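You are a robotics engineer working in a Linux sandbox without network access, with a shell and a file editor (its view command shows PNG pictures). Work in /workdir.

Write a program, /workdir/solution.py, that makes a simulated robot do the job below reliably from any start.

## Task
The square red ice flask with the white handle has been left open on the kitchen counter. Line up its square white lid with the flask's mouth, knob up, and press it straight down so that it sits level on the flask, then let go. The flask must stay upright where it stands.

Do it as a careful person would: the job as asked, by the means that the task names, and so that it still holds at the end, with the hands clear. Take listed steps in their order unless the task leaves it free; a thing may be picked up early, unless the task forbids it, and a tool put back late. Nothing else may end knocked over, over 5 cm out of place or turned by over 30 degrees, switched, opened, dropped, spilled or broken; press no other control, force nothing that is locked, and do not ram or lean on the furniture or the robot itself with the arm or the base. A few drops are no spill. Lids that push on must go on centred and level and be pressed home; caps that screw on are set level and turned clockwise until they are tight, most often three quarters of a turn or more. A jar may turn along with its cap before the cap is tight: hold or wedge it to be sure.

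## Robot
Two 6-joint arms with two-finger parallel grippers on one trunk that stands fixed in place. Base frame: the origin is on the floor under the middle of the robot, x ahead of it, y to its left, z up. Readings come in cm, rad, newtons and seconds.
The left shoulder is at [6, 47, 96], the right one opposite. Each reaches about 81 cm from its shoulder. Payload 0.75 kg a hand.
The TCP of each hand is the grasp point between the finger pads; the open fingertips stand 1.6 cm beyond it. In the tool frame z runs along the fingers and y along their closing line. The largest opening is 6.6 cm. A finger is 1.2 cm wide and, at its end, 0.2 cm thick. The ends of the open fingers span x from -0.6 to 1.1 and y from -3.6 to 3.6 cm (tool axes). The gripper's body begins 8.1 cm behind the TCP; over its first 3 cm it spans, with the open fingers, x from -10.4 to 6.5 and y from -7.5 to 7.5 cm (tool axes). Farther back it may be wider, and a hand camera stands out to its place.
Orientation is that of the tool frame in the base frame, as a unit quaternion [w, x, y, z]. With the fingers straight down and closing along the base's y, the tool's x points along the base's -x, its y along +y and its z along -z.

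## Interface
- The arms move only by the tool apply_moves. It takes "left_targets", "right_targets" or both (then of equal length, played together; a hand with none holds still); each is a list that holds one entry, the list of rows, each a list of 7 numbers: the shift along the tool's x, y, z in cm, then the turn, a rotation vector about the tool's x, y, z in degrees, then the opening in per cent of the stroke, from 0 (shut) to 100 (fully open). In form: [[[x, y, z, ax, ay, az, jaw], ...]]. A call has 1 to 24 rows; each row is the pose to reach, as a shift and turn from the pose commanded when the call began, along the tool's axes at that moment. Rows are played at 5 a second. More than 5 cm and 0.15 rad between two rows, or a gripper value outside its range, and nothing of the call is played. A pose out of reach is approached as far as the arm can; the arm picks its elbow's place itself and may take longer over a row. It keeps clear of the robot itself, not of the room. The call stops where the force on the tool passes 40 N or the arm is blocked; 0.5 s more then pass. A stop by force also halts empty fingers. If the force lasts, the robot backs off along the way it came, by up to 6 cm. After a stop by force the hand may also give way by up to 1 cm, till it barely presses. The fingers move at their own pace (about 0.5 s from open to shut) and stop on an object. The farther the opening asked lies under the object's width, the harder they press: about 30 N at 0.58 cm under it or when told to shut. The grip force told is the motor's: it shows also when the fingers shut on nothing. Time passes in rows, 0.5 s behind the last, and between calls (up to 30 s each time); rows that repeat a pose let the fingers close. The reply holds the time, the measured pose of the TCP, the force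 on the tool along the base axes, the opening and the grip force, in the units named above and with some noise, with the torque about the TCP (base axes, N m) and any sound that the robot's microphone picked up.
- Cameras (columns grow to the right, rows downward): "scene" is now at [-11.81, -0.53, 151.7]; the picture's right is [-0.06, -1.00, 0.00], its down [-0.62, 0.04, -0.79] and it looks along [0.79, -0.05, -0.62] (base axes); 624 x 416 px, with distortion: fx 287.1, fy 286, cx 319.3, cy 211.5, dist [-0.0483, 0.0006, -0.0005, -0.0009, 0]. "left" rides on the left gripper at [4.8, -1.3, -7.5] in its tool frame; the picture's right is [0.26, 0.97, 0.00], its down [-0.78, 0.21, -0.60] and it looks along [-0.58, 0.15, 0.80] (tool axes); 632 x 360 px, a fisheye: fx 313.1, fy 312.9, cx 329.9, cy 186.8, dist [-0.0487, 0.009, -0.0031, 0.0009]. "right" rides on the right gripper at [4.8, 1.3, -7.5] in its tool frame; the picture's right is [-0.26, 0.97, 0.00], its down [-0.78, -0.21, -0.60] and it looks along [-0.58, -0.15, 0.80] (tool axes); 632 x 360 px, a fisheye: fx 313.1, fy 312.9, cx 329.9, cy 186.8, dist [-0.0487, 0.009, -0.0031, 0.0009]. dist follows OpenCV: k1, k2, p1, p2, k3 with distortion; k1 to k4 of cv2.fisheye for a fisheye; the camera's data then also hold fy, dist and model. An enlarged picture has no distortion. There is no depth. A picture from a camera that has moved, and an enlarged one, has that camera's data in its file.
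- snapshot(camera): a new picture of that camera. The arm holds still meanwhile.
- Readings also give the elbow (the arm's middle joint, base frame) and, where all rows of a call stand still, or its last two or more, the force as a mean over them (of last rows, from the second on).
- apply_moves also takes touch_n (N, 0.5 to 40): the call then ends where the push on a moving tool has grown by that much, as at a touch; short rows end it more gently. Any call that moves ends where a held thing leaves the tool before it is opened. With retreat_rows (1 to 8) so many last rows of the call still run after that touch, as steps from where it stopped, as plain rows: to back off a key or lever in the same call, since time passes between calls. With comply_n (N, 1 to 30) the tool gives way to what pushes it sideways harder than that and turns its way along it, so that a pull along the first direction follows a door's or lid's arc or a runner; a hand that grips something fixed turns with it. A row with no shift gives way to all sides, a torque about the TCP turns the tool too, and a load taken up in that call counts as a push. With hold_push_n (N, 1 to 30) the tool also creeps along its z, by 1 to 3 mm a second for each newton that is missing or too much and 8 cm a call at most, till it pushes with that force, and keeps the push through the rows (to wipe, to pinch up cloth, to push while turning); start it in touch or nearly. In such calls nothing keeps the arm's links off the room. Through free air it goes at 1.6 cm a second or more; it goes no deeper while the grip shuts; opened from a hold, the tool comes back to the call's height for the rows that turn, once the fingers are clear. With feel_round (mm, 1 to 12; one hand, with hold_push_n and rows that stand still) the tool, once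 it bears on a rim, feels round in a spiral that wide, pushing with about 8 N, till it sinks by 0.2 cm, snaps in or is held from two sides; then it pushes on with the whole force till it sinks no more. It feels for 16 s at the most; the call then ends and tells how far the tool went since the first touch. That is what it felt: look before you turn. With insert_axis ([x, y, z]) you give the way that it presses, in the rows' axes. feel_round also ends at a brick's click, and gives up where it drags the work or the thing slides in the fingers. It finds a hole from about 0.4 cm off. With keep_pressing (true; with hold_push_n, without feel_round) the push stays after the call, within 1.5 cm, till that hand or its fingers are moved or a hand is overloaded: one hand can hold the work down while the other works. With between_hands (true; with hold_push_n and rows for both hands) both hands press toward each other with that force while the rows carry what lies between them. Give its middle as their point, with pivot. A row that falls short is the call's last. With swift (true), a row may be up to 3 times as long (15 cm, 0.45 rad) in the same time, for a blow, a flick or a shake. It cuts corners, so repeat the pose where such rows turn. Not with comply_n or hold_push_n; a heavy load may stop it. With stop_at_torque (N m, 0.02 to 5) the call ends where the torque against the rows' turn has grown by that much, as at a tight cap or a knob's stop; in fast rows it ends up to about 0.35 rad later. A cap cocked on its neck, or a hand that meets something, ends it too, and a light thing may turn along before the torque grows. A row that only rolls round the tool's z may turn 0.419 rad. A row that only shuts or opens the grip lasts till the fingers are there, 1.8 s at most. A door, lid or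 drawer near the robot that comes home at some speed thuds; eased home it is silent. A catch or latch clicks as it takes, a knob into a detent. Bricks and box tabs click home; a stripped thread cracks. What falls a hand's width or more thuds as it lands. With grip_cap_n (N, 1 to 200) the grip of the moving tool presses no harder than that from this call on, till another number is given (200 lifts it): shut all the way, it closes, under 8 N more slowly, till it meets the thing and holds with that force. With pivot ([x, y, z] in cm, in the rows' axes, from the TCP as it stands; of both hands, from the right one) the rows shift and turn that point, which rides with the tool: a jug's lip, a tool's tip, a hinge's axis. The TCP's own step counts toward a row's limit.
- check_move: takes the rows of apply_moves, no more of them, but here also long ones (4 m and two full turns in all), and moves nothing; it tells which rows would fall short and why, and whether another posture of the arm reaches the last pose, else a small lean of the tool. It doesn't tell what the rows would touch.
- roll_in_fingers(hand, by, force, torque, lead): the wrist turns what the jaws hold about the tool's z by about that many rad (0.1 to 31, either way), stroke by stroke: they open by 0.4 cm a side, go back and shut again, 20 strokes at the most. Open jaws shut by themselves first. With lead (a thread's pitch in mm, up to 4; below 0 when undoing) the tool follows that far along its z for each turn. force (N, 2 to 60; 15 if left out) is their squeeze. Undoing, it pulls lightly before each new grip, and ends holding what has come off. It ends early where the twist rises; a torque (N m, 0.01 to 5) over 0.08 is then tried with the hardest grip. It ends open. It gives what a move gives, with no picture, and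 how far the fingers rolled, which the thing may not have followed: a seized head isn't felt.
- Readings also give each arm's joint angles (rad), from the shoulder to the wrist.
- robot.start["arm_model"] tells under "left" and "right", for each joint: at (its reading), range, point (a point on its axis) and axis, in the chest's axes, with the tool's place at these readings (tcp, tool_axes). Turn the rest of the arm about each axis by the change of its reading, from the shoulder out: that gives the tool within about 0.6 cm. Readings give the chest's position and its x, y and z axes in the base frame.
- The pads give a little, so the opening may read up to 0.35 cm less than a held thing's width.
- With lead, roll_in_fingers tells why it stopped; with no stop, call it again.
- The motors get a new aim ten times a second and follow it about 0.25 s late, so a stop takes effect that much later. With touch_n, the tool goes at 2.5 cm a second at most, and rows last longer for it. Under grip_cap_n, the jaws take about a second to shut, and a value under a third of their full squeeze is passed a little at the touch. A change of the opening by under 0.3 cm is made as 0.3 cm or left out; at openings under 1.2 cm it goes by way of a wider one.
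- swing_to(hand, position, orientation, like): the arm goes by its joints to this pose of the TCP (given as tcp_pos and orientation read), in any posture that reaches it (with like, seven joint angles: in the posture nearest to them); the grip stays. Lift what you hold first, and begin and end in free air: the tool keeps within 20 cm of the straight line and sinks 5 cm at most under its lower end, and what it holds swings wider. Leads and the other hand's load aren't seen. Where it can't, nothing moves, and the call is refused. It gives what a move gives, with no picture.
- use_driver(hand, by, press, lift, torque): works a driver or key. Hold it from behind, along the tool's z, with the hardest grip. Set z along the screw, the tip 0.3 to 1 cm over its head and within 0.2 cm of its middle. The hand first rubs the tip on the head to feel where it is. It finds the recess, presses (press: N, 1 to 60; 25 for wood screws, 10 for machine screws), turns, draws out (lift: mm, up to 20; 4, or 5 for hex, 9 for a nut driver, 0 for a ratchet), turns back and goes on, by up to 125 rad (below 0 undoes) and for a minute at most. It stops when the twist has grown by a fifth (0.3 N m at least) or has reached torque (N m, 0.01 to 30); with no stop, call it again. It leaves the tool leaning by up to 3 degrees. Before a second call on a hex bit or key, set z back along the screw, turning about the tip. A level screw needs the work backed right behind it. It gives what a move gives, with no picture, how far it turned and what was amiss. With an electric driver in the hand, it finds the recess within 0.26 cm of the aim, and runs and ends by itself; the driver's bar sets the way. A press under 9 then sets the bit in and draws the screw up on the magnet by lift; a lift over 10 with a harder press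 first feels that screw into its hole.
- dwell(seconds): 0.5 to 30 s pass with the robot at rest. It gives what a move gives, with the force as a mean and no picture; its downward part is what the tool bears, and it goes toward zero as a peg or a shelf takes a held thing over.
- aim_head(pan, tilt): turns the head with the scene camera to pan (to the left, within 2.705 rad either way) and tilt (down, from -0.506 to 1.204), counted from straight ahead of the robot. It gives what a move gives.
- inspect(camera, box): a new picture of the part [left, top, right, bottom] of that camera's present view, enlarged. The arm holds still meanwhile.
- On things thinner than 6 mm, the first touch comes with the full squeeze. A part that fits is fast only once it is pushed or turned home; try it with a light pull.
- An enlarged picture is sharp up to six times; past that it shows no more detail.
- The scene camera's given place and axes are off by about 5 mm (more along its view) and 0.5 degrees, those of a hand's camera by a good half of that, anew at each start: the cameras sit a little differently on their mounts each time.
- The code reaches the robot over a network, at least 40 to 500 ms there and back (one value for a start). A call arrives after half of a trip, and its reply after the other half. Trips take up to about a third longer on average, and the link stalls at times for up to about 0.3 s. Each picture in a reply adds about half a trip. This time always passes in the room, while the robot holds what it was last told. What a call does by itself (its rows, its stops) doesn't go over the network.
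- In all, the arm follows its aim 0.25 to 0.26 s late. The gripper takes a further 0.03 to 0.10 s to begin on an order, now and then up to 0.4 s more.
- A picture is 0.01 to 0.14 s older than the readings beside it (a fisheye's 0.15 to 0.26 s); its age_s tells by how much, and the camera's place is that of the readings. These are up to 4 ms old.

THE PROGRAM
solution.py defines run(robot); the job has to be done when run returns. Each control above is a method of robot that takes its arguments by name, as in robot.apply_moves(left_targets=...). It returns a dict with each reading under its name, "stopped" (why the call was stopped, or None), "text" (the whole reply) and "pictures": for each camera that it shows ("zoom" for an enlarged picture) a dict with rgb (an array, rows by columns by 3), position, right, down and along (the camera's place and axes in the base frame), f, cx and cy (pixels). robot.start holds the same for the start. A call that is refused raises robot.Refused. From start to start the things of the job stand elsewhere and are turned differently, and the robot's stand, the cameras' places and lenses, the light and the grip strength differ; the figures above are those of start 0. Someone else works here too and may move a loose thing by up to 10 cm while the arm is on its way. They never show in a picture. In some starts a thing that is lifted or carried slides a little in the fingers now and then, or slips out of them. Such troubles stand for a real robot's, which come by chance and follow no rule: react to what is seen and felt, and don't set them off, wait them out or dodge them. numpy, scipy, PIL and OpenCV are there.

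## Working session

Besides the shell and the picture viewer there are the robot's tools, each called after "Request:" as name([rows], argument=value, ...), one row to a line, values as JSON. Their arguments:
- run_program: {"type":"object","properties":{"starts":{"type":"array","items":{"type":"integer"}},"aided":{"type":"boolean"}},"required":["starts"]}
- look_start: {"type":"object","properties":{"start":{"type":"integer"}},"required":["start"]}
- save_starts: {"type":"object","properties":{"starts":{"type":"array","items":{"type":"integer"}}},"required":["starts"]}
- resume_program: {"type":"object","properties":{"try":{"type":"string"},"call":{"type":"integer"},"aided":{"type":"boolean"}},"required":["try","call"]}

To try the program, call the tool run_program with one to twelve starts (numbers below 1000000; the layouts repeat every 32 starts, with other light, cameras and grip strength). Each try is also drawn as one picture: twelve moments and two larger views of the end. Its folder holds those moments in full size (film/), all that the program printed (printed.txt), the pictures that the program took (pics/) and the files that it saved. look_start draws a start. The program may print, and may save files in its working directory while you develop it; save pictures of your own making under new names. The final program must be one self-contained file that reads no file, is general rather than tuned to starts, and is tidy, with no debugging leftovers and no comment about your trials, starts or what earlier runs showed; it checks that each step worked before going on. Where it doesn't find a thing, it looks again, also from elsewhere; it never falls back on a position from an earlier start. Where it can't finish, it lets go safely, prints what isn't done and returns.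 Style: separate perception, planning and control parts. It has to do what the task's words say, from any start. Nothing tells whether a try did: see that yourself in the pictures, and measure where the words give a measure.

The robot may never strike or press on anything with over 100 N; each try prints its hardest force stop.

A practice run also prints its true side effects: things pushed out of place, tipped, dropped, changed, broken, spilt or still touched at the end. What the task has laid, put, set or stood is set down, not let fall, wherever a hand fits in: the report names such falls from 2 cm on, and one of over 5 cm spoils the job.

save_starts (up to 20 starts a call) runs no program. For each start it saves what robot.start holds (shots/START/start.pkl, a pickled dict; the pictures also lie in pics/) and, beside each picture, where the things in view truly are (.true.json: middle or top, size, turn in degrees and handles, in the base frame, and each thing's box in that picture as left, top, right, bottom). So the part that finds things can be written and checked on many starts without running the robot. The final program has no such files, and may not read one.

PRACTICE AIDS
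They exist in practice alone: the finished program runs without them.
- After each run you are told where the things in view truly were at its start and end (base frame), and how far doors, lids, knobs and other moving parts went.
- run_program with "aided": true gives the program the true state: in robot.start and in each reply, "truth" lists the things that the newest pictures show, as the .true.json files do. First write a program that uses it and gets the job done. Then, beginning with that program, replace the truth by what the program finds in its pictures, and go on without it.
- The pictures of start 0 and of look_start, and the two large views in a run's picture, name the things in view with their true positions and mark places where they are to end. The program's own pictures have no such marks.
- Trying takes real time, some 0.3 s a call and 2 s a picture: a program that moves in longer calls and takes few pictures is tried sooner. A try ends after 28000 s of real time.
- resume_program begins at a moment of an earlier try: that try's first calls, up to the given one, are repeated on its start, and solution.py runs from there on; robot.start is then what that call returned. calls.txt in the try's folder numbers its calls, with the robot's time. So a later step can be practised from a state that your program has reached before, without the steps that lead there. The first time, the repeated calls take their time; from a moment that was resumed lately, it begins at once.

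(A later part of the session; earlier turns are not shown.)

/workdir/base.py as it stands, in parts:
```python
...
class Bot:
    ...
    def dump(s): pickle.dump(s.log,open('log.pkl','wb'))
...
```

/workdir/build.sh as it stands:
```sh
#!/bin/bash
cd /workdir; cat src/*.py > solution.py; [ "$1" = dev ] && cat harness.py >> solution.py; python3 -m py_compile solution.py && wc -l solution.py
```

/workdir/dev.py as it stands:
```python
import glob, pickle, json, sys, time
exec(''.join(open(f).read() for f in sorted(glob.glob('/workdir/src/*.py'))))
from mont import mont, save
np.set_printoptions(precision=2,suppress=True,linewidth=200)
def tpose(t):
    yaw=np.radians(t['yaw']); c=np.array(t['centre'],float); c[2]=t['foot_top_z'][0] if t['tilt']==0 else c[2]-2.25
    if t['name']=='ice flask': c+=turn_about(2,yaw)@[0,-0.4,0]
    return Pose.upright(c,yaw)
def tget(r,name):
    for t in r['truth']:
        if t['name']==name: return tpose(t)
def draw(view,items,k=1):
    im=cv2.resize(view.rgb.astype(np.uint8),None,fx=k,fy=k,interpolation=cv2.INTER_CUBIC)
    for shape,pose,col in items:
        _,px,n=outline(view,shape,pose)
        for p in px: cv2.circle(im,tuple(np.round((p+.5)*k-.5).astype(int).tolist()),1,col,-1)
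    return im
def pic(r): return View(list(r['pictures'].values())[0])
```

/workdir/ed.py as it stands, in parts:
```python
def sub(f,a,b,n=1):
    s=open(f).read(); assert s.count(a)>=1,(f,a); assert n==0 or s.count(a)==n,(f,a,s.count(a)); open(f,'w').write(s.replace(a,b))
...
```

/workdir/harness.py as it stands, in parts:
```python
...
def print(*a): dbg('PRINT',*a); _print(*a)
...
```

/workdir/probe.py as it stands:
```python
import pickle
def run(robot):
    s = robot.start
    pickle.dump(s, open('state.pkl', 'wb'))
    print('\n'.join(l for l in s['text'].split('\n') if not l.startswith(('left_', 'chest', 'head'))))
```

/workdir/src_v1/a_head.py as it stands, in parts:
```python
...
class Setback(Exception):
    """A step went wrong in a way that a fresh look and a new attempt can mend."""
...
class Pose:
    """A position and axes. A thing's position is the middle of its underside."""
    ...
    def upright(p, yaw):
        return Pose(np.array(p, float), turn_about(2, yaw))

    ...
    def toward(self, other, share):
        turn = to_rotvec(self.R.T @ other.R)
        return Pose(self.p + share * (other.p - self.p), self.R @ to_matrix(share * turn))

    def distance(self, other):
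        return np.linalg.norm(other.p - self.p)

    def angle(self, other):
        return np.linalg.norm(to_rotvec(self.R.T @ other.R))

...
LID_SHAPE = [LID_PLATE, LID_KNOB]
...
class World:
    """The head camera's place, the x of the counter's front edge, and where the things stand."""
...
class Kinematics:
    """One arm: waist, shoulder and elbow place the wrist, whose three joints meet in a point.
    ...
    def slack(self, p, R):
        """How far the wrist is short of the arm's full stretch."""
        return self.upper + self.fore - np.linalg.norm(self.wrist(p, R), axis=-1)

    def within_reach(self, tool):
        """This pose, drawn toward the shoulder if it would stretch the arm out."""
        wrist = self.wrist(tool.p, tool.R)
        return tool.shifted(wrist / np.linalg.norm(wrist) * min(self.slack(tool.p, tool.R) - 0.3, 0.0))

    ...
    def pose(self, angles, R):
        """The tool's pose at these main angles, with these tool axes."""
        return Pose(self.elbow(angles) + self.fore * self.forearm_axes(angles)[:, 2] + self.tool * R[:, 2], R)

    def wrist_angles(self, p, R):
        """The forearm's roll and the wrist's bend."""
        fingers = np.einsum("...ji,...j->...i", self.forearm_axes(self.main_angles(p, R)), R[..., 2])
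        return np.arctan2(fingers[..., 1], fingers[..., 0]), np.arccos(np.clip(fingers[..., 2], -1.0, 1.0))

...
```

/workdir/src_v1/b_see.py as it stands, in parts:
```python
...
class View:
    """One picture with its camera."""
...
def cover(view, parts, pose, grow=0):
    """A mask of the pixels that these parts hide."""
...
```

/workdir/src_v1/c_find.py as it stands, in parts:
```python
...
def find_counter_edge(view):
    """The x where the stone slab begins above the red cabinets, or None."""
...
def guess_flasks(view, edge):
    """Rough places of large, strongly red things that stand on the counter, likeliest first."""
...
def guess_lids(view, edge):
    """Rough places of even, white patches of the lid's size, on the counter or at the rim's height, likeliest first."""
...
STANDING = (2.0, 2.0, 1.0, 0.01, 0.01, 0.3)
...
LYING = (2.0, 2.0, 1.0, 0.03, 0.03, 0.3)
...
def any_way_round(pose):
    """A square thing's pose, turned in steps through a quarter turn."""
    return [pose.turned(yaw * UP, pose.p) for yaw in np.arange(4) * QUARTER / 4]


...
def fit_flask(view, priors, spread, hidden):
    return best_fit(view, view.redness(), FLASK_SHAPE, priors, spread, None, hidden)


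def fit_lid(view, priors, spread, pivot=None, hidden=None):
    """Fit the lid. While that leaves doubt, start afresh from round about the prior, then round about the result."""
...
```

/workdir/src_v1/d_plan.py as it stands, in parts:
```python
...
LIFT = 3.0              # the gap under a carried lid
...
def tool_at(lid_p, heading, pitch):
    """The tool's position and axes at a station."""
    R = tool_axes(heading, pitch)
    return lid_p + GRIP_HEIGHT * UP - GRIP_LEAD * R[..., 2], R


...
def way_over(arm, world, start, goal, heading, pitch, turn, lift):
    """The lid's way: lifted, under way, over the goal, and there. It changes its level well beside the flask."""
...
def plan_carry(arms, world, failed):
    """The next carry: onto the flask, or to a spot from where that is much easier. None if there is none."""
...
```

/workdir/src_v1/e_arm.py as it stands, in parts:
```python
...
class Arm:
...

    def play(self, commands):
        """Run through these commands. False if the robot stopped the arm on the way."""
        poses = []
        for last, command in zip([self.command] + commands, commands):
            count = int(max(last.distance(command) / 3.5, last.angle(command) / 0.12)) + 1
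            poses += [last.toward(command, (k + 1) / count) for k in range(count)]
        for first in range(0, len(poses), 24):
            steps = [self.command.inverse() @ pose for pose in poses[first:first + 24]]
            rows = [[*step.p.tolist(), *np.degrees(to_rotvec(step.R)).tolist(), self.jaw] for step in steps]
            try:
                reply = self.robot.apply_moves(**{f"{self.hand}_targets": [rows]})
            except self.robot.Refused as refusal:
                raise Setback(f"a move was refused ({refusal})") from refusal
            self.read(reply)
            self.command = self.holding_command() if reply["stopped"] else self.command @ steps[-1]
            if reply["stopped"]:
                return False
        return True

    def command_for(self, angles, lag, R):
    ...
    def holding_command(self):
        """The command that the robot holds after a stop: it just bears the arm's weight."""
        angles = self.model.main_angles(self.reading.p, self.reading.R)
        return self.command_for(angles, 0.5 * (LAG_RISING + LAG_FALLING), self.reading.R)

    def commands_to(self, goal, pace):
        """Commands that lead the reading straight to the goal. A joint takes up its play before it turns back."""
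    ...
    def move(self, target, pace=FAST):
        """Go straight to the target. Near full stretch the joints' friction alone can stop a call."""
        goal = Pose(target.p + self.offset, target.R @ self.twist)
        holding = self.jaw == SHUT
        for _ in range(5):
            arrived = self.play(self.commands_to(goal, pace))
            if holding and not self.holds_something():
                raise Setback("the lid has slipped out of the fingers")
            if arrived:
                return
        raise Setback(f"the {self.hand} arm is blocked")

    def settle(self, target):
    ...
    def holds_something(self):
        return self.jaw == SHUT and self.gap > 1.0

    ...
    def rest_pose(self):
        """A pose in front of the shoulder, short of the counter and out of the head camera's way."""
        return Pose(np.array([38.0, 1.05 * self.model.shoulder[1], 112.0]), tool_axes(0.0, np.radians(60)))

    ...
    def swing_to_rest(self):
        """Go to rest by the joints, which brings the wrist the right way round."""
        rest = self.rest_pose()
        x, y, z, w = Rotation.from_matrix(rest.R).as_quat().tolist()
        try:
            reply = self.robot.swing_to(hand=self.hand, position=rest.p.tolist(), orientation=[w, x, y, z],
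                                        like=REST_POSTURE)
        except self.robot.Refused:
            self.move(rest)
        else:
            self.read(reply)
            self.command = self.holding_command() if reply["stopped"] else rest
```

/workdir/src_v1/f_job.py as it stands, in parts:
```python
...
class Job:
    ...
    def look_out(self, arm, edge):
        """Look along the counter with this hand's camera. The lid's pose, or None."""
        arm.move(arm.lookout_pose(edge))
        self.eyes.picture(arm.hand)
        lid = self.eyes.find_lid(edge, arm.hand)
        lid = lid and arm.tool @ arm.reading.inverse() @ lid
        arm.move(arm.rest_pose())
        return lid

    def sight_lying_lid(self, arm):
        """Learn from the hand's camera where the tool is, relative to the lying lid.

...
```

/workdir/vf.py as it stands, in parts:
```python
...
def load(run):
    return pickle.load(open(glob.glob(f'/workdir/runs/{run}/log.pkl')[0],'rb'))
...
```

Request:
resume_program(try="027_start6022", call=47, aided=true)

```text
start 6022: the program ran to its end; ended at 95 s after 0 calls; force stops 0; side effects: ice flask lid is still touched; picture: runs/030_start6022/film.png
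truly, at the start (base frame, cm): ice flask lid middle [55.9, 0.7, 87.2], turned 79.0 degrees; ice flask middle [58.6, -21.9, 92.5], turned 43.0 degrees
truly, at the end (base frame, cm): ice flask lid middle [61.7, -10.4, 101.9], turned 147.0 degrees; ice flask middle [58.5, -21.8, 92.5], turned 44.0 degrees; milk jug middle [82.5, -11.3, 91.0], turned 90.0 degrees; tea mug middle [80.2, 6.4, 89.5], turned 120.0 degrees; fruit bowl middle [83.5, -28.0, 87.1], turned 0.0 degrees; reboil button middle [94.0, -9.5, 111.3], slid to -0.0 (shut 0.0, open 0.3); dispense button middle [94.0, -6.0, 111.3], slid to -0.0 (shut 0.0, open 0.3); spoon drawer middle [70.7, -14.8, 70.9], slid to 0.0 (shut 0.0, open 36.0); unlock button middle [94.0, -2.5, 111.3], slid to -0.0 (shut 0.0, open 0.3); rice dispenser lever middle [87.7, 19.5, 108.8], slid to -0.0 (shut 0.0, open 3.0); mango middle [83.0, -45.0, 87.9], turned 30.0 degrees
truly, parts that move: reboil button slides from 0 (shut) to 3 (open) mm: -0 at the start, -0 to -0 on the way, -0 at the end; dispense button slides from 0 (shut) to 3 (open) mm: -0 at the start, -0 to -0 on the way, -0 at the end; unlock button slides from 0 (shut) to 3 (open) mm: -0 at the start, -0 to -0 on the way, -0 at the end; spoon drawer slides from 0 (shut) to 360 (open) mm: 0 at the start, 0 to 0 on the way, 0 at the end; blender dial turns from 0 (shut) to 120 (open) degrees: 0 at the start, 0 to 0 on the way, 0 at the end; rice dispenser lever slides from 0 (shut) to 30 (open) mm: -0 at the start, -0 to -0 on the way, -0 at the end
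t: 95.3
right_tcp_pos: [61.11, -10.28, 102.62]
right_orientation: [0.378, -0.529, 0.725, 0.227]
right_wrist_force: [-26.4, -11.6, -2.2]
right_wrist_torque: [0.04, -0.17, -0.27]
right_finger_gap: 2.62
right_finger_force: 33.1
right_joint angles: [0.426, 0.695, 0.0, 0.888, 0.726, 0.942, -1.086]
right_elbow: [27.71, -37.21, 115.19]
right joints allow a turn about the tool's z of: [4.014, -1.92]
stops so far: 3, the hardest at 40 N
```

```bash
cd /workdir && cp final_v1.py solution.py && python3 - <<'E'
import pickle,glob,re,numpy as np
s=pickle.load(open('runs/029_start6022/state.pkl','rb'))
for k,v in s.items():
    if k not in('text','pictures','arm_model','truth') and not k.startswith('left'): print(repr(k),':',str(v)[:150])
print()
n=0
M=[]
for d in sorted(glob.glob('runs/0[12]*/dbg.txt')):
    if int(d[5:8])<16: continue
    n+=1
    for l in open(d):
        if 'out of reach' in l: print(d,l[:260].strip())
        m=re.match(r'  move .*miss \[(.*?)\] \[(.*?)\]',l)
        if m: M.append((np.linalg.norm(np.array(m[1].split(),float)),np.linalg.norm(np.array(m[2].split(),float)),d,l.strip()[:150]))
print(n,'logged runs',len(M),'moves')
print(np.percentile([m[0] for m in M],[50,90,99,99.9,100]),np.percentile([m[1] for m in M],[50,90,99,99.9,100]))
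for m in sorted(M,key=lambda m:-m[0])[:8]: print(m[2],m[3])
for m in sorted(M,key=lambda m:-m[1])[:5]: print(m[2],m[3])
E
```

```text
'stopped' : None
't' : 81.2
'right_tcp_pos' : [61.3, -13.53, 107.19]
'right_orientation' : [0.569, -0.237, 0.78, 0.107]
'right_wrist_force' : [14.9, 15.3, -4.8]
'right_wrist_torque' : [-0.27, 0.15, -0.27]
'right_finger_gap' : 2.62
'right_finger_force' : 33.1
'right_joint angles' : [0.571, 0.387, 0.0, 1.443, -0.841, 0.115, 0.757]
'right_elbow' : [20.21, -37.91, 121.49]
'right hand out of reach, approached as far as the arm can' : row 10 (row 10: the arm can't take that pose from this posture; short by 0.6 cm and 0.035 rad)
"right joints allow a turn about the tool's z of" : [2.443, -3.84]
'chest position' : [-0.01, -0.01, 95.98]
'chest axes' : [[1.0, 0.0, 0.0], [0.0, 1.0, 0.0], [0.0, 0.0, 1.0]]
'head pan, tilt' : [0.0, 0.7]
'stops so far' : 3, the hardest at 40 N

80 logged runs 3440 moves
[0.28731514 0.78070479 1.35078491 1.79876228 2.46028454] [0.51961524 1.07703296 1.70293864 2.11830195 2.82311884]
runs/023_start3008/dbg.txt move #128 t213 r p[62.32  1.78 90.6 ] wr 56.7 F[16.2, 17.8, -12.2] gap 2.39 miss [-0.12 -0.19 -2.45] [-0.8  1.5 -0.3]
runs/021_start2024/dbg.txt move #37 t56 l p[ 57.61  -4.45 103.17] wr 57.9 F[24.1, -21.8, 6.1] gap 6.57 miss [ 0.17 -0.43 -2.14] [ 1.1  1.3 -0.3]
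runs/020_start2016/dbg.txt move #78 t138 r p[60.2  3.1 89.6] wr 56.9 F[19.1, 19.1, -9.0] gap 2.38 miss [ 0.07 -0.27 -1.92] [-0.8  1.2 -0. ]
runs/019_start2000/dbg.txt move #49 t91 r p[57.66  6.32 91.01] wr 58.0 F[0.9, -0.1, -8.7] gap 2.65 miss [-0.12 -0.15 -1.81] [-0.8  1.5  0.2]
runs/021_start2024/dbg.txt move #35 t53 l p[ 58.76  -5.53 103.1 ] wr 59.0 F[-24.0, 21.8, -2.7] gap 3.46 miss [ 0.33 -0.19 -1.73] [1.  0.7 0.4]
runs/018_start1004/dbg.txt move #76 t140 r p[54.59 10.83 90.05] wr 57.6 F[3.7, 4.0, -9.6] gap 2.56 miss [ 0.01 -0.01 -1.6 ] [-0.5  0.8  0.3]
runs/021_start2056/dbg.txt move #67 t105 r p[57.65  7.59 90.45] wr 57.5 F[-1.0, -2.6, -8.5] gap 2.65 miss [-0.09 -0.15 -1.56] [-1.1  0.9 -0.2]
runs/019_start2005/dbg.txt move #118 t210 r p[ 37.63 -49.19 113.51] wr 40.1 F[1.0, 1.4, -8.7] gap 6.59 miss [-0.37  0.17  1.51] [-0.3 -2.8 -0.2]
runs/019_start2005/dbg.txt move #118 t210 r p[ 37.63 -49.19 113.51] wr 40.1 F[1.0, 1.4, -8.7] gap 6.59 miss [-0.37  0.17  1.51] [-0.3 -2.8 -0.2]
runs/021_start2024/dbg.txt move #40 t65 l p[ 37.35  48.55 112.94] wr 40.4 F[10.5, -0.4, 5.1] gap 6.57 miss [-0.65 -0.81  0.94] [ 1.6 -1.8 -0.5]
runs/019_start1008/dbg.txt move #58 t100 r p[47.28  0.25 94.05] wr 51.9 F[-8.3, -11.0, 3.1] gap 6.60 miss [-0.25 -0.35 -1.28] [-2.   1.2  0.1]
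runs/019_start2001/dbg.txt move #61 t98 r p[ 61.74  -1.65 104.57] wr 57.5 F[4.3, 4.4, 5.9] gap 2.54 miss [-0.13 -0.15 -0.99] [-1.3  1.7 -0. ]
runs/018_start1023/dbg.txt move #103 t138 r p[ 37.51 -49.1  112.83] wr 38.8 F[12.1, 0.4, 5.4] gap 6.59 miss [-0.49  0.26  0.83] [ 0.1 -2.   0.6]
```

```bash
cd /workdir && python3 - <<'E'
import pickle,glob,numpy as np
np.set_printoptions(precision=2,suppress=True,linewidth=200)
out=[]
for d in sorted(glob.glob('runs/0[12]*/log.pkl')):
    if int(d[5:8])<16 or int(d[5:8])>28: continue
    try: log,fits=pickle.load(open(d,'rb'))
    except Exception as e: continue
    b=[(min(r[h+'_joint angles'][5] for h in('left','right')),i) for i,(n,k,r) in enumerate(log) if n=='apply_moves']
    out.append((min(b),d))
for o in sorted(out)[:14]: print(o)
s=pickle.load(open('shots/0/start.pkl','rb'))
print(np.array(s['arm_model']['right']['range']))
E
```

```text
((0.199, 74), 'runs/021_start2025/log.pkl')
((0.202, 200), 'runs/020_start2011/log.pkl')
((0.208, 78), 'runs/018_start1004/log.pkl')
((0.209, 88), 'runs/017_start9/log.pkl')
((0.213, 75), 'runs/018_start1000/log.pkl')
((0.215, 90), 'runs/018_start1036/log.pkl')
((0.218, 64), 'runs/019_start2000/log.pkl')
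((0.218, 104), 'runs/018_start1014/log.pkl')
((0.237, 48), 'runs/018_start1023/log.pkl')
((0.239, 50), 'runs/020_start2015/log.pkl')
((0.239, 68), 'runs/021_start2028/log.pkl')
((0.25, 56), 'runs/016_start19/log.pkl')
((0.251, 81), 'runs/020_start2019/log.pkl')
((0.253, 15), 'runs/022_start2031/log.pkl')
[[-3.05  3.05]
 [-1.82  1.22]
 [ 0.    0.  ]
 [ 0.03  3.11]
 [-3.05  3.05]
 [-1.83  2.2 ]
 [-3.05  3.05]]
```

```bash
cd /workdir && cat > t6022.py <<'E'
from dev import *
from PIL import Image
def load(n):
    j=json.load(open(f'runs/027_start6022/pics/{n}.json')); j=j.get('camera',j) if isinstance(j.get('camera'),dict) else j
    j['rgb']=np.array(Image.open(f'runs/027_start6022/pics/{n}.png').convert('RGB')); return View(j)
wide=load('025_scene'); edge=find_counter_edge(load('005_scene'))
g=guess_lids(wide,edge)[0]
lid=fit_lid(load('026_zoom'),any_way_round(Pose.upright(g,0.0)),LYING).pose
v=load('027_zoom'); flask=fit_flask(v,any_way_round(Pose.upright(guess_flasks(wide,edge)[0],0.0)),STANDING,cover(v,LID_SHAPE,lid,5)).pose
print(edge,lid.p,np.degrees(lid.yaw),flask.p,np.degrees(flask.yaw))
start=pickle.load(open('runs/028_start6022/log.pkl','rb'))[0][0][2]
st=pickle.load(open('runs/029_start6022/state.pkl','rb'))
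if 'arm_model' not in st: st=pickle.load(open('shots/6/start.pkl','rb'))
arms={h:Kinematics(st,h) for h in('left','right')}
world=World(wide.position,edge,flask,lid)
pickle.dump((wide.position,edge,flask.p,flask.R,lid.p,lid.R),open('w6022.pkl','wb'))
c=plan_carry(arms,world,[])
print(c.hand,np.degrees([c.heading,c.pitch,c.turn]),c.closes,c.cost)
a=arms[c.hand]
way=way_over(a,world,lid.p,c.goal.p,c.heading,c.pitch,c.turn,LIFT)
P=[Pose(*tool_at(*s)) for s in way]
for s in way: print(s[0],np.degrees([s[1],s[2]]))
for A,B in zip(P,P[1:-1]):
    for t in np.linspace(0,1,13):
        q=A.toward(B,t); print('%.2f'%t,q.p,'slack %.1f'%a.slack(q.p,q.R),np.array(a.wrist_angles(q.p,q.R)))
E
python3 t6022.py
```

```text
48.30000000000019 [63.03 -4.2  84.21] -10.466727928397214 [ 57.92 -23.02  84.48] 42.64061520005508
right [ 2.89 31.   53.11] True 11.183601470506503
[63.03 -4.2  87.21] [ 2.89 31.  ]
[ 62.9   -4.68 102.48] [ 4.27 11.  ]
[ 58.06 -22.88 102.48] [56. 31.]
[ 58.06 -22.88  99.48] [56. 31.]
0.00 [62.77 -4.21 91.27] slack 2.6 [-1.    0.78]
0.08 [62.76 -4.25 92.53] slack 2.8 [-1.04  0.78]
0.17 [62.74 -4.3  93.8 ] slack 2.9 [-1.07  0.77]
0.25 [62.73 -4.34 95.06] slack 3.1 [-1.11  0.77]
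0.33 [62.72 -4.38 96.32] slack 3.2 [-1.14  0.76]
0.42 [62.7  -4.42 97.59] slack 3.4 [-1.18  0.76]
0.50 [62.69 -4.46 98.85] slack 3.4 [-1.21  0.76]
0.58 [ 62.67  -4.5  100.12] slack 3.5 [-1.24  0.76]
0.67 [ 62.66  -4.54 101.38] slack 3.6 [-1.28  0.76]
0.75 [ 62.65  -4.58 102.65] slack 3.6 [-1.31  0.76]
0.83 [ 62.63  -4.62 103.91] slack 3.6 [-1.34  0.76]
0.92 [ 62.62  -4.66 105.18] slack 3.6 [-1.37  0.76]
1.00 [ 62.6   -4.71 106.44] slack 3.6 [-1.39  0.76]
0.00 [ 62.6   -4.71 106.44] slack 3.6 [-1.39  0.76]
0.08 [ 62.21  -6.24 106.45] slack 5.6 [-1.42  0.64]
0.17 [ 61.82  -7.77 106.46] slack 7.4 [-1.44  0.53]
0.25 [ 61.43  -9.3  106.46] slack 9.0 [-1.43  0.41]
0.33 [ 61.04 -10.83 106.47] slack 10.3 [-1.39  0.3 ]
0.42 [ 60.65 -12.37 106.48] slack 11.4 [-1.21  0.18]
0.50 [ 60.26 -13.9  106.49] slack 12.3 [-0.52  0.1 ]
0.58 [ 59.87 -15.43 106.5 ] slack 12.9 [0.55 0.14]
0.67 [ 59.48 -16.96 106.51] slack 13.2 [0.88 0.25]
0.75 [ 59.09 -18.49 106.51] slack 13.3 [0.98 0.38]
0.83 [ 58.7  -20.03 106.52] slack 13.2 [1.01 0.51]
0.92 [ 58.31 -21.56 106.53] slack 12.9 [1.01 0.64]
1.00 [ 57.92 -23.09 106.54] slack 12.4 [1.   0.77]
```

```bash
cd /workdir && cat ed.py && cat tfeas.py && grep -n "posture_cost" src/*.py && python3 - <<'E'
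import pickle,glob,numpy as np
from dev import *
# how near to a straight wrist did the logged calls come between their ends, and how far did the forearm roll per row?
st=pickle.load(open('shots/6/start.pkl','rb'))
worst=[];rolls=[]
for d in sorted(glob.glob('runs/0[12]*/log.pkl')):
    if not 16<=int(d[5:8])<=28: continue
    log,_=pickle.load(open(d,'rb')); last={}
    for i,(n,k,r) in enumerate(log):
        if 't' not in r or 'left_tcp_pos' not in r: continue
        for h in('left','right'):
            w,x,y,z=r[h+'_orientation']; P=Pose(np.array(r[h+'_tcp_pos']),Rotation.from_quat([x,y,z,w]).as_matrix())
            if n=='apply_moves' and h+'_targets' in k and h in last and last[h].distance(P)>3:
                a=Kinematics(st,h); rb=np.array([a.wrist_angles(q.p,q.R) for q in (last[h].toward(P,t) for t in np.linspace(0,1,25))])
                worst.append((rb[:,1].min(),rb[[0,-1],1].min(),np.abs(np.diff(rb[:,0])).max()*24/len(k[h+'_targets'][0]),d[5:18],i,last[h].p.round(0),P.p.round(0)))
            last[h]=P
for w in sorted(worst,key=lambda w:w[0])[:12]: print('%.2f ends %.2f roll/row %.2f'%w[:3],*w[3:])
print(np.percentile([w[2] for w in worst],[50,90,99,100]))
E
```

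```text
def sub(f,a,b,n=1):
    s=open(f).read(); assert s.count(a)>=1,(f,a); assert n==0 or s.count(a)==n,(f,a,s.count(a)); open(f,'w').write(s.replace(a,b))
A,B,C,D,E,F=['/workdir/src/'+x for x in ('a_head.py','b_see.py','c_find.py','d_plan.py','e_arm.py','f_job.py')]
from dev import *
def one(s):
    d=pickle.load(open(f'shots/{s}/start.pkl','rb')); t=json.load(open(f'shots/{s}/pics/000_scene.true.json'))['things']
    arms={h:Kinematics(d,h) for h in ('left','right')}; e=find_counter_edge(View(d['pictures']['scene']))
    w=World(np.array(d['pictures']['scene']['position']),e,tpose(t[1]),tpose(t[0])); rng=np.random.default_rng(s); out=[]
    c=plan_carry(arms,w,[]); bases=[w.lid]+([c.goal] if c.goal.p[2]<90 else [])
    for b in bases:
        n=0
        while n<3:
            a=rng.uniform(0,2*np.pi); p=b.p+rng.uniform(5,10)*np.array([np.cos(a),np.sin(a),0]); L=Pose.upright(p,b.yaw)
            if p[0]<e+7 or p[0]>e+24 or flask_distance(w.flask,L.place(LID_POINTS)+10*UP).min()<0.3: continue
            n+=1; ww=replace(w,lid=L); cs=[]
            for k in range(4):
                c=plan_carry(arms,ww,[]); cs.append(c and round(c.cost,1))
                if c is None or c.closes: break
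                ww=replace(ww,lid=c.goal)
            out.append((s,p[:2].round(1),w.flask.p[:2].round(1),round(np.hypot(p[0]-6,p[1]-47),1),cs))
    return out
if __name__=='__main__':
    from multiprocessing import Pool
    R=sum(Pool(2).map(one,range(32)),[])
    print(len(R))
    for r in R:
        if None in r[4] or max(r[4])>12 or len(r[4])>2: print(*r)
src/d_plan.py:112:def posture_cost(arm, world, p, R):
src/d_plan.py:137:    return (posture_cost(arm, world, p, R) + 2.0 * penalty(sight, 0.45, -0.01)
0.12 ends 0.45 roll/row 0.52 023_start3009 58 [ 57.   4. 107.] [ 61. -14. 108.]
0.19 ends 0.22 roll/row 0.18 018_start1014 105 [ 60.   3. 107.] [ 69. -14. 107.]
0.20 ends 0.20 roll/row 0.04 021_start2025 71 [56.  6. 91.] [58.  7. 89.]
0.20 ends 0.20 roll/row 0.14 021_start2025 69 [52.  2. 95.] [56.  6. 91.]
0.20 ends 0.31 roll/row 0.21 020_start2011 188 [ 54.  10. 107.] [ 61.  -7. 108.]
0.21 ends 0.21 roll/row 0.13 018_start1004 79 [ 57.   8. 107.] [ 67.  -7. 106.]
0.21 ends 0.21 roll/row 0.09 018_start1004 78 [56.  9. 90.] [ 57.   8. 107.]
0.21 ends 0.21 roll/row 0.12 017_start9/lo 88 [53.  3. 95.] [58.  6. 92.]
0.22 ends 0.23 roll/row 0.11 021_start2025 78 [58.  7. 90.] [ 58.   6. 107.]
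0.22 ends 0.22 roll/row 0.14 018_start1004 69 [49.  6. 94.] [54.  8. 90.]
0.22 ends 0.22 roll/row 0.09 018_start1014 104 [59.  5. 91.] [ 60.   3. 107.]
0.22 ends 0.23 roll/row 0.10 017_start9/lo 98 [59.  7. 91.] [ 59.   7. 107.]
[0.03 0.07 0.2  0.52]
```

```bash
cd /workdir && python3 - <<'E'
from ed import *
sub(E,'''        """Run through these commands. False if the robot stopped the arm on the way."""''',
'''        """Run through these commands. False if the arm was stopped, or fell short of a row, on the way."""''')
sub(E,'''            self.command = self.holding_command() if reply["stopped"] else self.command @ steps[-1]
            if reply["stopped"]:
                return False
        return True
''','''            if reply["stopped"] or "out of reach" in reply["text"]:
                self.command = self.holding_command()
                return False
            self.command = self.command @ steps[-1]
        return True
''')
sub(E,'''            arrived = self.play(self.commands_to(goal, pace))
            if holding and not self.holds_something():
                raise Setback("the lid has slipped out of the fingers")
            if arrived:
                return
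        raise Setback(f"the {self.hand} arm is blocked")
''','''            played = self.play(self.commands_to(goal, pace))
            if holding and not self.holds_something():
                raise Setback("the lid has slipped out of the fingers")
            if played and self.is_near(self.model.within_reach(goal)):
                return
            if played:
                raise Setback(f"the {self.hand} arm has strayed from its way")
        raise Setback(f"the {self.hand} arm is blocked")

    def is_near(self, goal):
        """Whether the reading is as close to the goal as soft joints leave it."""
        return self.reading.distance(goal) < 4.5 and self.reading.angle(goal) < np.radians(8)
''')
E
./build.sh dev
```

```text
1348 solution.py
```

Request:
resume_program(try="027_start6022", call=18, aided=false)

```text
start 6022: the program ran to its end; ended at 334 s after 195 calls; force stops 3, the hardest at 40 N; side effects: none; picture: runs/031_start6022/film.png
truly, at the start (base frame, cm): ice flask lid middle [55.9, 0.7, 87.2], turned 79.0 degrees; ice flask middle [58.6, -21.9, 92.5], turned 43.0 degrees
truly, at the end (base frame, cm): ice flask lid middle [59.0, -22.4, 102.3], turned 134.0 degrees; ice flask middle [58.6, -22.0, 92.5], turned 43.0 degrees
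truly, parts that move: spoon drawer slides from 0 (shut) to 360 (open) mm: 0 at the start, 0 to 0 on the way, 0 at the end; chopstick drawer slides from 0 (shut) to 360 (open) mm: 0 at the start, 0 to 0 on the way, 0 at the end; rice dispenser lever slides from 0 (shut) to 30 (open) mm: -0 at the start, -0 to -0 on the way, -0 at the end; unlock button slides from 0 (shut) to 3 (open) mm: -0 at the start, -0 to -0 on the way, -0 at the end; dispense button slides from 0 (shut) to 3 (open) mm: -0 at the start, -0 to -0 on the way, -0 at the end; reboil button slides from 0 (shut) to 3 (open) mm: -0 at the start, -0 to -0 on the way, -0 at the end; blender dial turns from 0 (shut) to 120 (open) degrees: 0 at the start, 0 to 0 on the way, 0 at the end
Starting afresh: the right arm is blocked.
Starting afresh: the lid has slipped out of the fingers.
Starting afresh: the lid has slipped out of the fingers.
The lid is pressed onto the flask.
```

```bash
cd /workdir && cut -c1-230 runs/031_start6022/dbg.txt | grep -v "^    calib" | head -90
```

```text
    fit lid pic 6 sup 0.90 vis 53 [63.03 -4.2  84.21] yaw -10.5 tilt 0.8 d [ 1.23 -0.7  -0.79]
    fit flask pic 7 sup 0.98 vis 76 [ 57.92 -23.02  84.48] yaw 42.6 tilt 0.8 d [ 2.69 -1.53 -0.52]
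SURVEY edge 48.3 flask [ 57.92 -23.02  84.48] yaw 42.6 tilt 0.8 lid [63.03 -4.2  84.21] yaw -10.5 tilt 0.8 misfit [19.32 36.89  0.84]
PLAN right head 3 pitch 31 turn 53 goal [ 58.05 -22.87  99.48] yaw 42.6 tilt 0.0 closes True cost 11.2
  move #9 t53 r p[ 49.25  -4.87 107.05] wr 55.8 F[-13.3, -21.6, -8.3] gap 6.61 miss [-0.08  0.02 -0.05] [0.5 0.6 0.5]
  move #10 t55 r p[53.22 -4.92 93.54] wr 54.6 F[1.4, 2.9, 5.7] gap 6.61 miss [-0.11 -0.23 -0.28] [-0.9  0.3 -0.4]
    fit lid pic 10 sup 0.97 vis 56 [64.55 -4.36 85.34] yaw -11.7 tilt 3.9 d [ 1.52 -0.16  1.13]
  move #12 t60 r p[60.9  -4.35 90.25] wr 58.3 F[-20.4, -23.3, 2.8] gap 6.61 miss [ 0.13 -0.04 -0.22] [0.3 0.2 0. ]
    fit lid pic 12 sup 0.93 vis 38 [64.54 -3.52 85.56] yaw -12.0 tilt 3.7 d [0.09 0.52 0.47]
  move #14 t62 r p[62.92 -4.2  88.89] wr 59.8 F[-19.6, -20.2, 3.7] gap 6.61 miss [0.15 0.01 0.22] [ 0.5 -0.4 -0.3]
  bear 4.0 #15 t64 r p[62.89 -4.33 88.09] wr 59.8 F[-13.6, -16.5, 7.4] gap 6.61 True push 8.4
  bear 4.0 #16 t66 r p[62.87 -4.37 88.07] wr 59.8 F[4.1, 4.4, 9.3] gap 6.61 True push 9.0
  bear -2.0 #17 t68 r p[62.93 -4.31 88.08] wr 59.8 F[-10.0, -12.1, 2.7] gap 6.61 True push 3.4
  grip 0.0 #18 t69 r p[62.92 -4.33 88.08] wr 59.8 F[-3.8, -4.4, 3.4] gap 2.66
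  move #19 t71 r p[62.7  -4.32 89.85] wr 59.9 F[5.1, 4.2, -9.1] gap 2.66 miss [-0.07 -0.11 -1.42] [-0.4  0.6 -0.1]
    fit lid pic 19 sup 1.00 vis 10 [62.86 -4.1  86.03] yaw -10.3 tilt 1.2 d [0.05 0.02 0.04]
    fit flask pic 20 sup 0.99 vis 46 [ 57.92 -23.03  84.47] yaw 42.8 tilt 0.8 d [-0.01 -0.01 -0.01]
  !! call 22 apply_moves stopped in row 4 (right hand): the force on the tool passed its limit at 40 N (the readings are from after the stop); the commanded pose is now the measured one []
  !! call 23 apply_moves stopped in row 5 (right hand): the force on the tool passed its limit at 40 N (the readings are from after the stop); the commanded pose is now the measured one []
  !! call 24 apply_moves stopped in row 5 (right hand): the force on the tool passed its limit at 40 N (the readings are from after the stop); the commanded pose is now the measured one []
  move #25 t79 r p[ 62.85  -4.71 104.42] wr 59.1 F[1.0, -0.4, -8.6] gap 2.66 miss [ 0.25  0.   -2.02] [-1.2  1.3 -0.3]
  !! call 26 apply_moves None ["right hand out of reach, approached as far as the arm can: row 10 (row 10: the arm can't take that pose from this posture; short by 0.6 cm and 0.035 rad)"]
  !! call 27 apply_moves None ["right hand out of reach, approached as far as the arm can: row 2 (row 2: the arm can't take that pose from this posture; short by 0.7 cm and 0.035 rad)"]
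  !! call 28 apply_moves None ["right hand out of reach, approached as far as the arm can: row 2 (row 2: the arm can't take that pose from this posture; short by 0.8 cm and 0.035 rad)"]
  !! call 29 apply_moves None ["right hand out of reach, approached as far as the arm can: row 2 (row 2: the arm can't take that pose from this posture; short by 0.7 cm and 0.035 rad)"]
  !! call 30 apply_moves None ["right hand out of reach, approached as far as the arm can: row 2 (row 2: the arm can't take that pose from this posture; short by 0.7 cm and 0.035 rad)"]
  raised in move Setback('the right arm is blocked')
PRINT Starting afresh: the right arm is blocked.
PLAN right head 33 pitch 31 turn 0 goal [55.3   6.5  84.48] yaw 21.3 tilt 0.0 closes False cost 3.0
  move #31 t88 r p[ 58.61 -17.05 107.62] wr 49.5 F[-16.9, -11.1, -6.8] gap 2.62 miss [-0.31 -0.31  1.08] [ 0.8 -0.8  0.2]
  move #32 t92 r p[ 54.76   6.46 106.04] wr 58.1 F[-13.8, -24.1, -0.9] gap 2.62 miss [-0.3   0.12 -0.43] [-0.2  0.5  0. ]
  move #33 t95 r p[54.82  5.99 90.21] wr 57.6 F[-16.8, -23.2, 3.3] gap 2.62 miss [-0.26 -0.37 -1.33] [-1.5  0.8  0. ]
  move #34 t96 r p[54.94  5.9  88.26] wr 57.2 F[-0.9, -0.4, 7.0] gap 2.62 miss [-0.3  -0.31 -0.58] [-1.4  0.6 -0.2]
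  bear 4.0 #35 t98 r p[54.95  5.86 88.25] wr 57.2 F[10.2, 12.2, 2.1] gap 2.62 True push 1.2
  bear -4.0 #36 t100 r p[54.88  5.86 88.22] wr 57.1 F[13.1, 18.6, -7.1] gap 2.62 True push -8.3
  grip 52.0 #37 t102 r p[54.84  5.8  88.14] wr 57.0 F[13.2, 18.3, -6.0] gap 3.43
  move #38 t103 r p[54.79  5.69 90.44] wr 57.0 F[1.6, 1.0, -8.8] gap 3.43 miss [-0.05 -0.11  0.5 ] [ 0.2 -0.2 -0.2]
  grip 100.0 #39 t105 r p[54.75  5.74 90.59] wr 57.1 F[3.9, 7.8, -8.0] gap 6.61
  move #40 t106 r p[52.97  4.54 93.25] wr 55.3 F[16.1, 22.6, -5.8] gap 6.61 miss [-0.12 -0.09  0.46] [ 0.1 -0.1  0.3]
  move #41 t108 r p[46.79  0.36 96.83] wr 52.6 F[13.5, 19.6, -1.3] gap 6.61 miss [-0.09 -0.14  0.68] [ 0.3 -0.6 -0.2]
  move #42 t110 r p[ 43.11  -2.1  107.78] wr 53.2 F[0.4, -1.6, -9.9] gap 6.61 miss [-0.44 -0.38  0.67] [ 0.5 -0.1  0.3]
  move #44 t116 r p[ 37.14 -49.75 113.02] wr 40.8 F[-0.2, 1.7, -9.8] gap 6.61 miss [-0.86 -0.39  1.02] [ 0.3 -1.5  0.2]
    fit lid pic 46 sup 0.98 vis 53 [54.77  6.41 84.27] yaw 23.9 tilt 0.9 d [ 1.97 -0.59 -0.73]
    fit flask pic 47 sup 0.98 vis 76 [ 57.93 -23.02  84.48] yaw 42.6 tilt 0.8 d [ 2.69 -1.53 -0.  ]
SURVEY edge 48.3 flask [ 57.93 -23.02  84.48] yaw 42.6 tilt 0.8 lid [54.77  6.41 84.27] yaw 23.9 tilt 0.9 misfit [29.47 18.7   0.88]
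PLAN right head 38 pitch 35 turn 19 goal [ 58.06 -22.87  99.48] yaw 42.6 tilt 0.0 closes True cost 0.8
  move #50 t125 r p[ 42.84  -1.98 108.17] wr 53.0 F[-11.5, -18.0, -9.5] gap 6.61 miss [-1.06 -0.02  1.06] [ 0.3 -0.2 -0.6]
  move #51 t128 r p[46.88  0.33 93.48] wr 51.6 F[1.4, 2.9, 6.8] gap 6.61 miss [-0.19 -0.16 -0.4 ] [-0.4 -0.1  0.1]
    fit lid pic 51 sup 0.99 vis 40 [56.18  6.21 84.31] yaw 23.7 tilt 4.3 d [-0.48 -0.88 -1.62]
  move #53 t131 r p[52.68  4.81 89.57] wr 55.7 F[-15.8, -19.8, 4.1] gap 6.61 miss [-0.31 -0.23 -0.97] [-0.7  1.   0.2]
    fit lid pic 53 sup 0.92 vis 42 [56.09  6.78 84.42] yaw 23.5 tilt 4.0 d [0.06 0.25 0.04]
  move #55 t134 r p[53.07  5.06 90.64] wr 56.1 F[-15.0, -20.2, 1.6] gap 6.61 miss [0.08 0.01 0.1 ] [ 0.3 -0.2 -0.4]
    fit lid pic 55 sup 0.95 vis 38 [56.04  6.67 84.46] yaw 23.5 tilt 4.1 d [-0.07 -0.04  0.02]
  move #57 t136 r p[54.57  6.41 88.77] wr 57.9 F[-19.1, -25.7, 2.2] gap 6.61 miss [-0.01  0.14  0.03] [ 0.1 -0.3 -0. ]
  bear 4.0 #58 t138 r p[54.4   6.2  88.06] wr 57.7 F[10.4, 12.6, 4.7] gap 6.61 True push 3.6
  bear 4.0 #59 t139 r p[54.36  6.15 88.06] wr 57.5 F[16.6, 22.4, 5.4] gap 6.61 True push 3.5
  bear -2.0 #60 t141 r p[54.38  5.99 88.08] wr 57.4 F[15.9, 20.8, -1.8] gap 6.61 True push -3.6
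  grip 0.0 #61 t143 r p[54.29  6.02 88.1 ] wr 57.3 F[16.2, 21.2, 0.1] gap 2.62
  move #62 t145 r p[54.27  6.18 91.46] wr 57.9 F[-1.8, -0.9, -10.1] gap 2.62 miss [-0.31 -0.09  0.12] [-0.1  0.2  0.1]
    fit lid pic 62 sup 1.00 vis 32 [54.76  6.79 87.66] yaw 24.3 tilt 1.2 d [ 0.12  0.34 -0.01]
    fit flask pic 63 sup 0.99 vis 46 [ 57.92 -23.03  84.47] yaw 42.8 tilt 0.8 d [-0.01 -0.01 -0.01]
  !! call 65 apply_moves stopped in row 3 (right hand): the held thing left the tool; the commanded pose is now the measured one []
  raised in move Setback('the lid has slipped out of the fingers')
PRINT Starting afresh: the lid has slipped out of the fingers.
  bear -4.0 #66 t149 r p[54.3   4.91 93.34] wr 57.0 F[-3.3, -3.6, 0.3] gap 0.00 True push 1.1
  grip 52.0 #67 t151 r p[54.31  4.9  93.33] wr 57.0 F[-1.4, -3.3, 0.0] gap 3.39
  move #68 t152 r p[54.33  4.83 94.03] wr 57.3 F[-1.4, -2.7, -9.7] gap 3.39 miss [ 0.02 -0.07 -1.1 ] [-0.7  0.1 -0.2]
  grip 100.0 #69 t154 r p[54.25  4.91 94.27] wr 57.3 F[5.2, 5.6, -6.9] gap 6.61
  move #70 t155 r p[52.71  3.6  96.23] wr 55.9 F[20.4, 25.4, -0.9] gap 6.61 miss [ 0.03 -0.07 -0.24] [-0.6  0.3  0.1]
  move #71 t157 r p[ 46.88  -0.98 100.11] wr 52.2 F[14.4, 19.3, -0.6] gap 6.61 miss [ 0.06 -0.02  0.31] [ 0.8 -0.5 -0.4]
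  move #72 t158 r p[ 43.57  -3.51 106.95] wr 51.8 F[8.6, 9.1, -2.2] gap 6.61 miss [-0.11 -0.07 -0.16] [-0.5 -0.1 -0. ]
  move #73 t164 r p[ 37.4  -49.   112.66] wr 40.8 F[0.8, 1.3, -9.3] gap 6.61 miss [-0.6   0.36  0.66] [-0.1 -1.   0.3]
    fit lid pic 75 sup 0.99 vis 53 [54.52  6.71 84.28] yaw 25.4 tilt 0.9 d [ 1.72 -0.29 -0.72]
    fit flask pic 76 sup 0.98 vis 76 [ 57.93 -23.02  84.48] yaw 42.6 tilt 0.8 d [ 2.69 -1.53 -0.  ]
SURVEY edge 48.3 flask [ 57.93 -23.02  84.48] yaw 42.6 tilt 0.8 lid [54.52  6.71 84.28] yaw 25.4 tilt 0.9 misfit [29.79 17.19  0.88]
PLAN right head 38 pitch 35 turn 17 goal [ 58.06 -22.87  99.48] yaw 42.6 tilt 0.0 closes True cost 0.9
  move #79 t173 r p[ 43.41  -1.84 107.  ] wr 53.0 F[-12.2, -17.9, -8.8] gap 6.61 miss [-0.3  -0.12 -0.11] [-0.1  0.6  0.4]
  move #80 t175 r p[46.6   0.67 93.15] wr 51.8 F[-12.3, -16.4, 0.6] gap 6.61 miss [-0.26 -0.07 -0.74] [-0.9  0.3  0.2]
    fit lid pic 80 sup 1.00 vis 52 [55.89  6.62 84.21] yaw 25.4 tilt 4.4 d [ 0.15  0.12 -0.16]
  move #82 t179 r p[52.91  5.2  90.47] wr 56.1 F[-16.5, -20.5, 2.1] gap 6.61 miss [ 0.16 -0.12 -0.08] [0.  0.2 0. ]
    fit lid pic 82 sup 0.97 vis 38 [55.84  6.97 84.43] yaw 24.8 tilt 4.0 d [0.02 0.18 0.09]
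  move #84 t181 r p[54.29  6.69 88.78] wr 57.9 F[-19.5, -25.2, 2.6] gap 6.61 miss [-0.04  0.13  0.03] [ 0.1 -0.3  0.2]
  bear 4.0 #85 t183 r p[54.32  6.59 88.11] wr 57.9 F[-1.6, -3.3, 8.2] gap 6.61 True push 8.4
  bear 4.0 #86 t185 r p[54.29  6.61 88.09] wr 57.9 F[-2.3, -3.3, 10.8] gap 6.61 True push 11.1
  bear -2.0 #87 t187 r p[54.33  6.62 88.08] wr 57.9 F[-12.3, -18.5, 3.5] gap 6.61 True push 5.0
  grip 0.0 #88 t189 r p[54.45  6.57 88.12] wr 57.9 F[-4.0, -6.8, 4.5] gap 2.62
  move #89 t190 r p[54.09  6.59 89.72] wr 58.0 F[-1.7, -2.3, -10.6] gap 2.62 miss [-0.24  0.03 -1.63] [-0.8  0.5  0.5]
    fit lid pic 89 sup 1.00 vis 32 [54.22  6.88 85.91] yaw 26.0 tilt 1.5 d [-0.05  0.21  0.01]
    fit flask pic 90 sup 0.98 vis 48 [ 57.91 -23.03  84.47] yaw 42.8 tilt 0.8 d [-0.02 -0.01 -0.01]
  !! call 92 apply_moves stopped in row 8 (right hand): the held thing left the tool; the commanded pose is now the measured one []
```

View /workdir/runs/031_start6022/film.png

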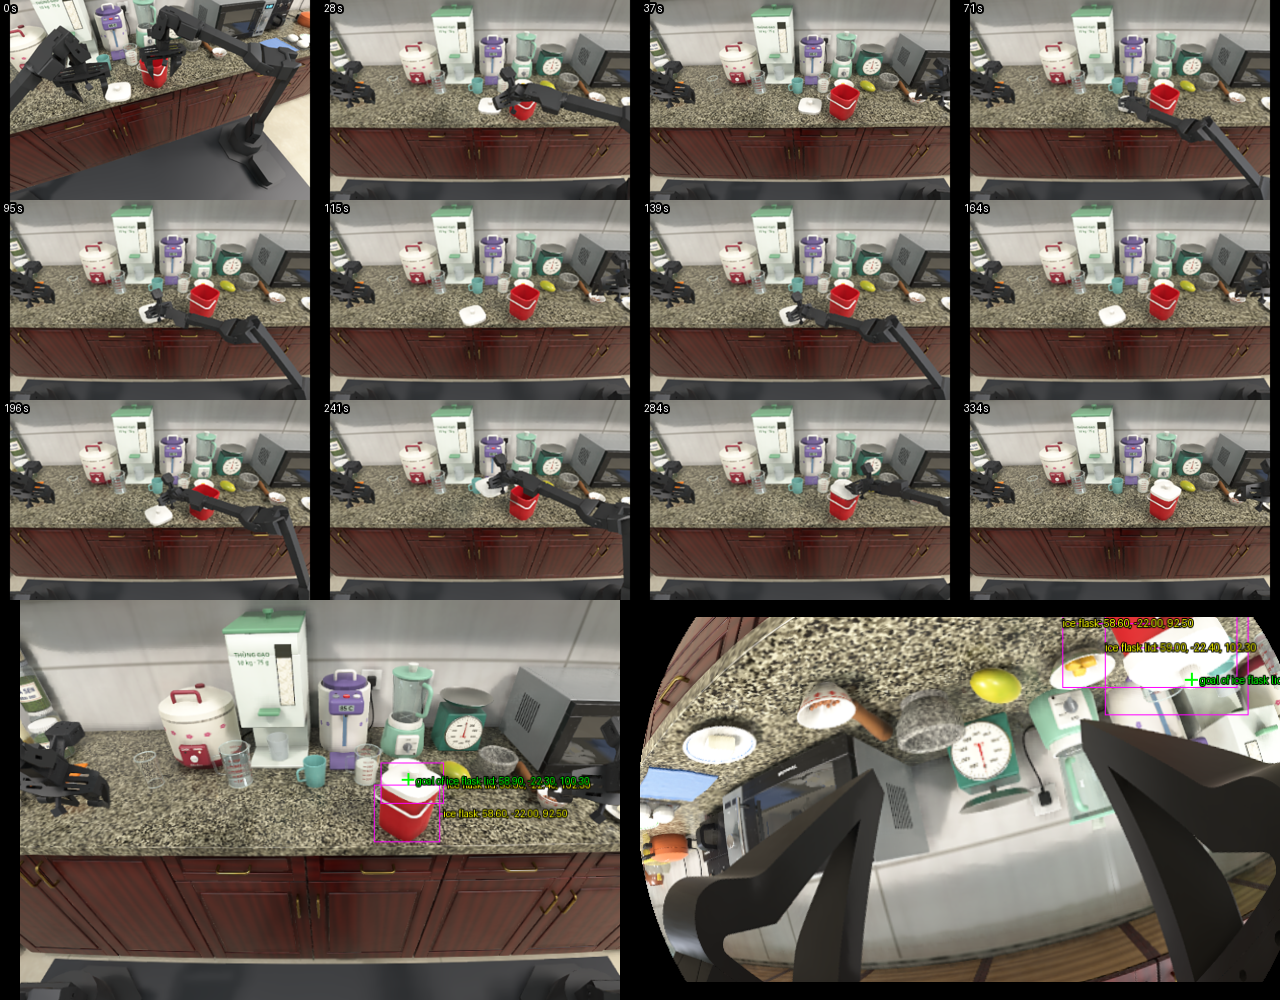

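```bash
cd /workdir && python3 - <<'E'
from ed import *
sub(E,'''            count = int(max(last.distance(command) / 3.5, last.angle(command) / 0.12)) + 1
''','''            count = self.row_count(last, command)
''')
sub(E,'''    def play(self, commands):
''','''    def row_count(self, start, end):
        """How many rows a step takes. Near a straight wrist, even a short one rolls the forearm far."""
        first, second = (self.model.wrist_angles(pose.p, pose.R)[0] for pose in (start, end))
        return int(max(start.distance(end) / 3.5, start.angle(end) / 0.12, abs(second - first) / 0.2)) + 1

    def play(self, commands):
''')
sub(E,'''        """Go to rest by the joints, which brings the wrist the right way round."""''',
'''        """Go to rest by the joints, which brings the wrist the right way round and leaves a known command."""''')
sub(F,'''        arm.move(arm.rest_pose())


def run''','''        arm.move(arm.rest_pose())
        arm.swing_to_rest()


def run''')
E
./build.sh dev
```

```text
1354 solution.py
```

Request:
resume_program(try="027_start6022", call=18, aided=false)

```text
start 6022: the program ran to its end; ended at 1079 s after 778 calls; force stops 2, the hardest at 40 N; side effects: none; picture: runs/032_start6022/film.png
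truly, at the start (base frame, cm): ice flask lid middle [55.9, 0.7, 87.2], turned 79.0 degrees; ice flask middle [58.6, -21.9, 92.5], turned 43.0 degrees
truly, at the end (base frame, cm): ice flask lid middle [58.8, -22.3, 102.3], turned 134.0 degrees; ice flask middle [58.5, -21.9, 92.5], turned 44.0 degrees; peanut bowl middle [67.0, -72.0, 87.6], turned 0.0 degrees
truly, parts that move: spoon drawer slides from 0 (shut) to 360 (open) mm: 0 at the start, 0 to 0 on the way, 0 at the end; unlock button slides from 0 (shut) to 3 (open) mm: -0 at the start, -0 to -0 on the way, -0 at the end; dispense button slides from 0 (shut) to 3 (open) mm: -0 at the start, -0 to -0 on the way, -0 at the end; reboil button slides from 0 (shut) to 3 (open) mm: -0 at the start, -0 to -0 on the way, -0 at the end; rice dispenser lever slides from 0 (shut) to 30 (open) mm: -0 at the start, -0 to -0 on the way, -0 at the end; chopstick drawer slides from 0 (shut) to 360 (open) mm: 0 at the start, 0 to 0 on the way, 0 at the end; blender dial turns from 0 (shut) to 120 (open) degrees: 0 at the start, 0 to 0 on the way, 0 at the end
Starting afresh: the lid has slipped out of the fingers.
Starting afresh: the lid isn't where it was.
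Starting afresh: the lid has slipped out of the fingers.
Starting afresh: the lid has slipped out of the fingers.
The lid is pressed onto the flask.
```

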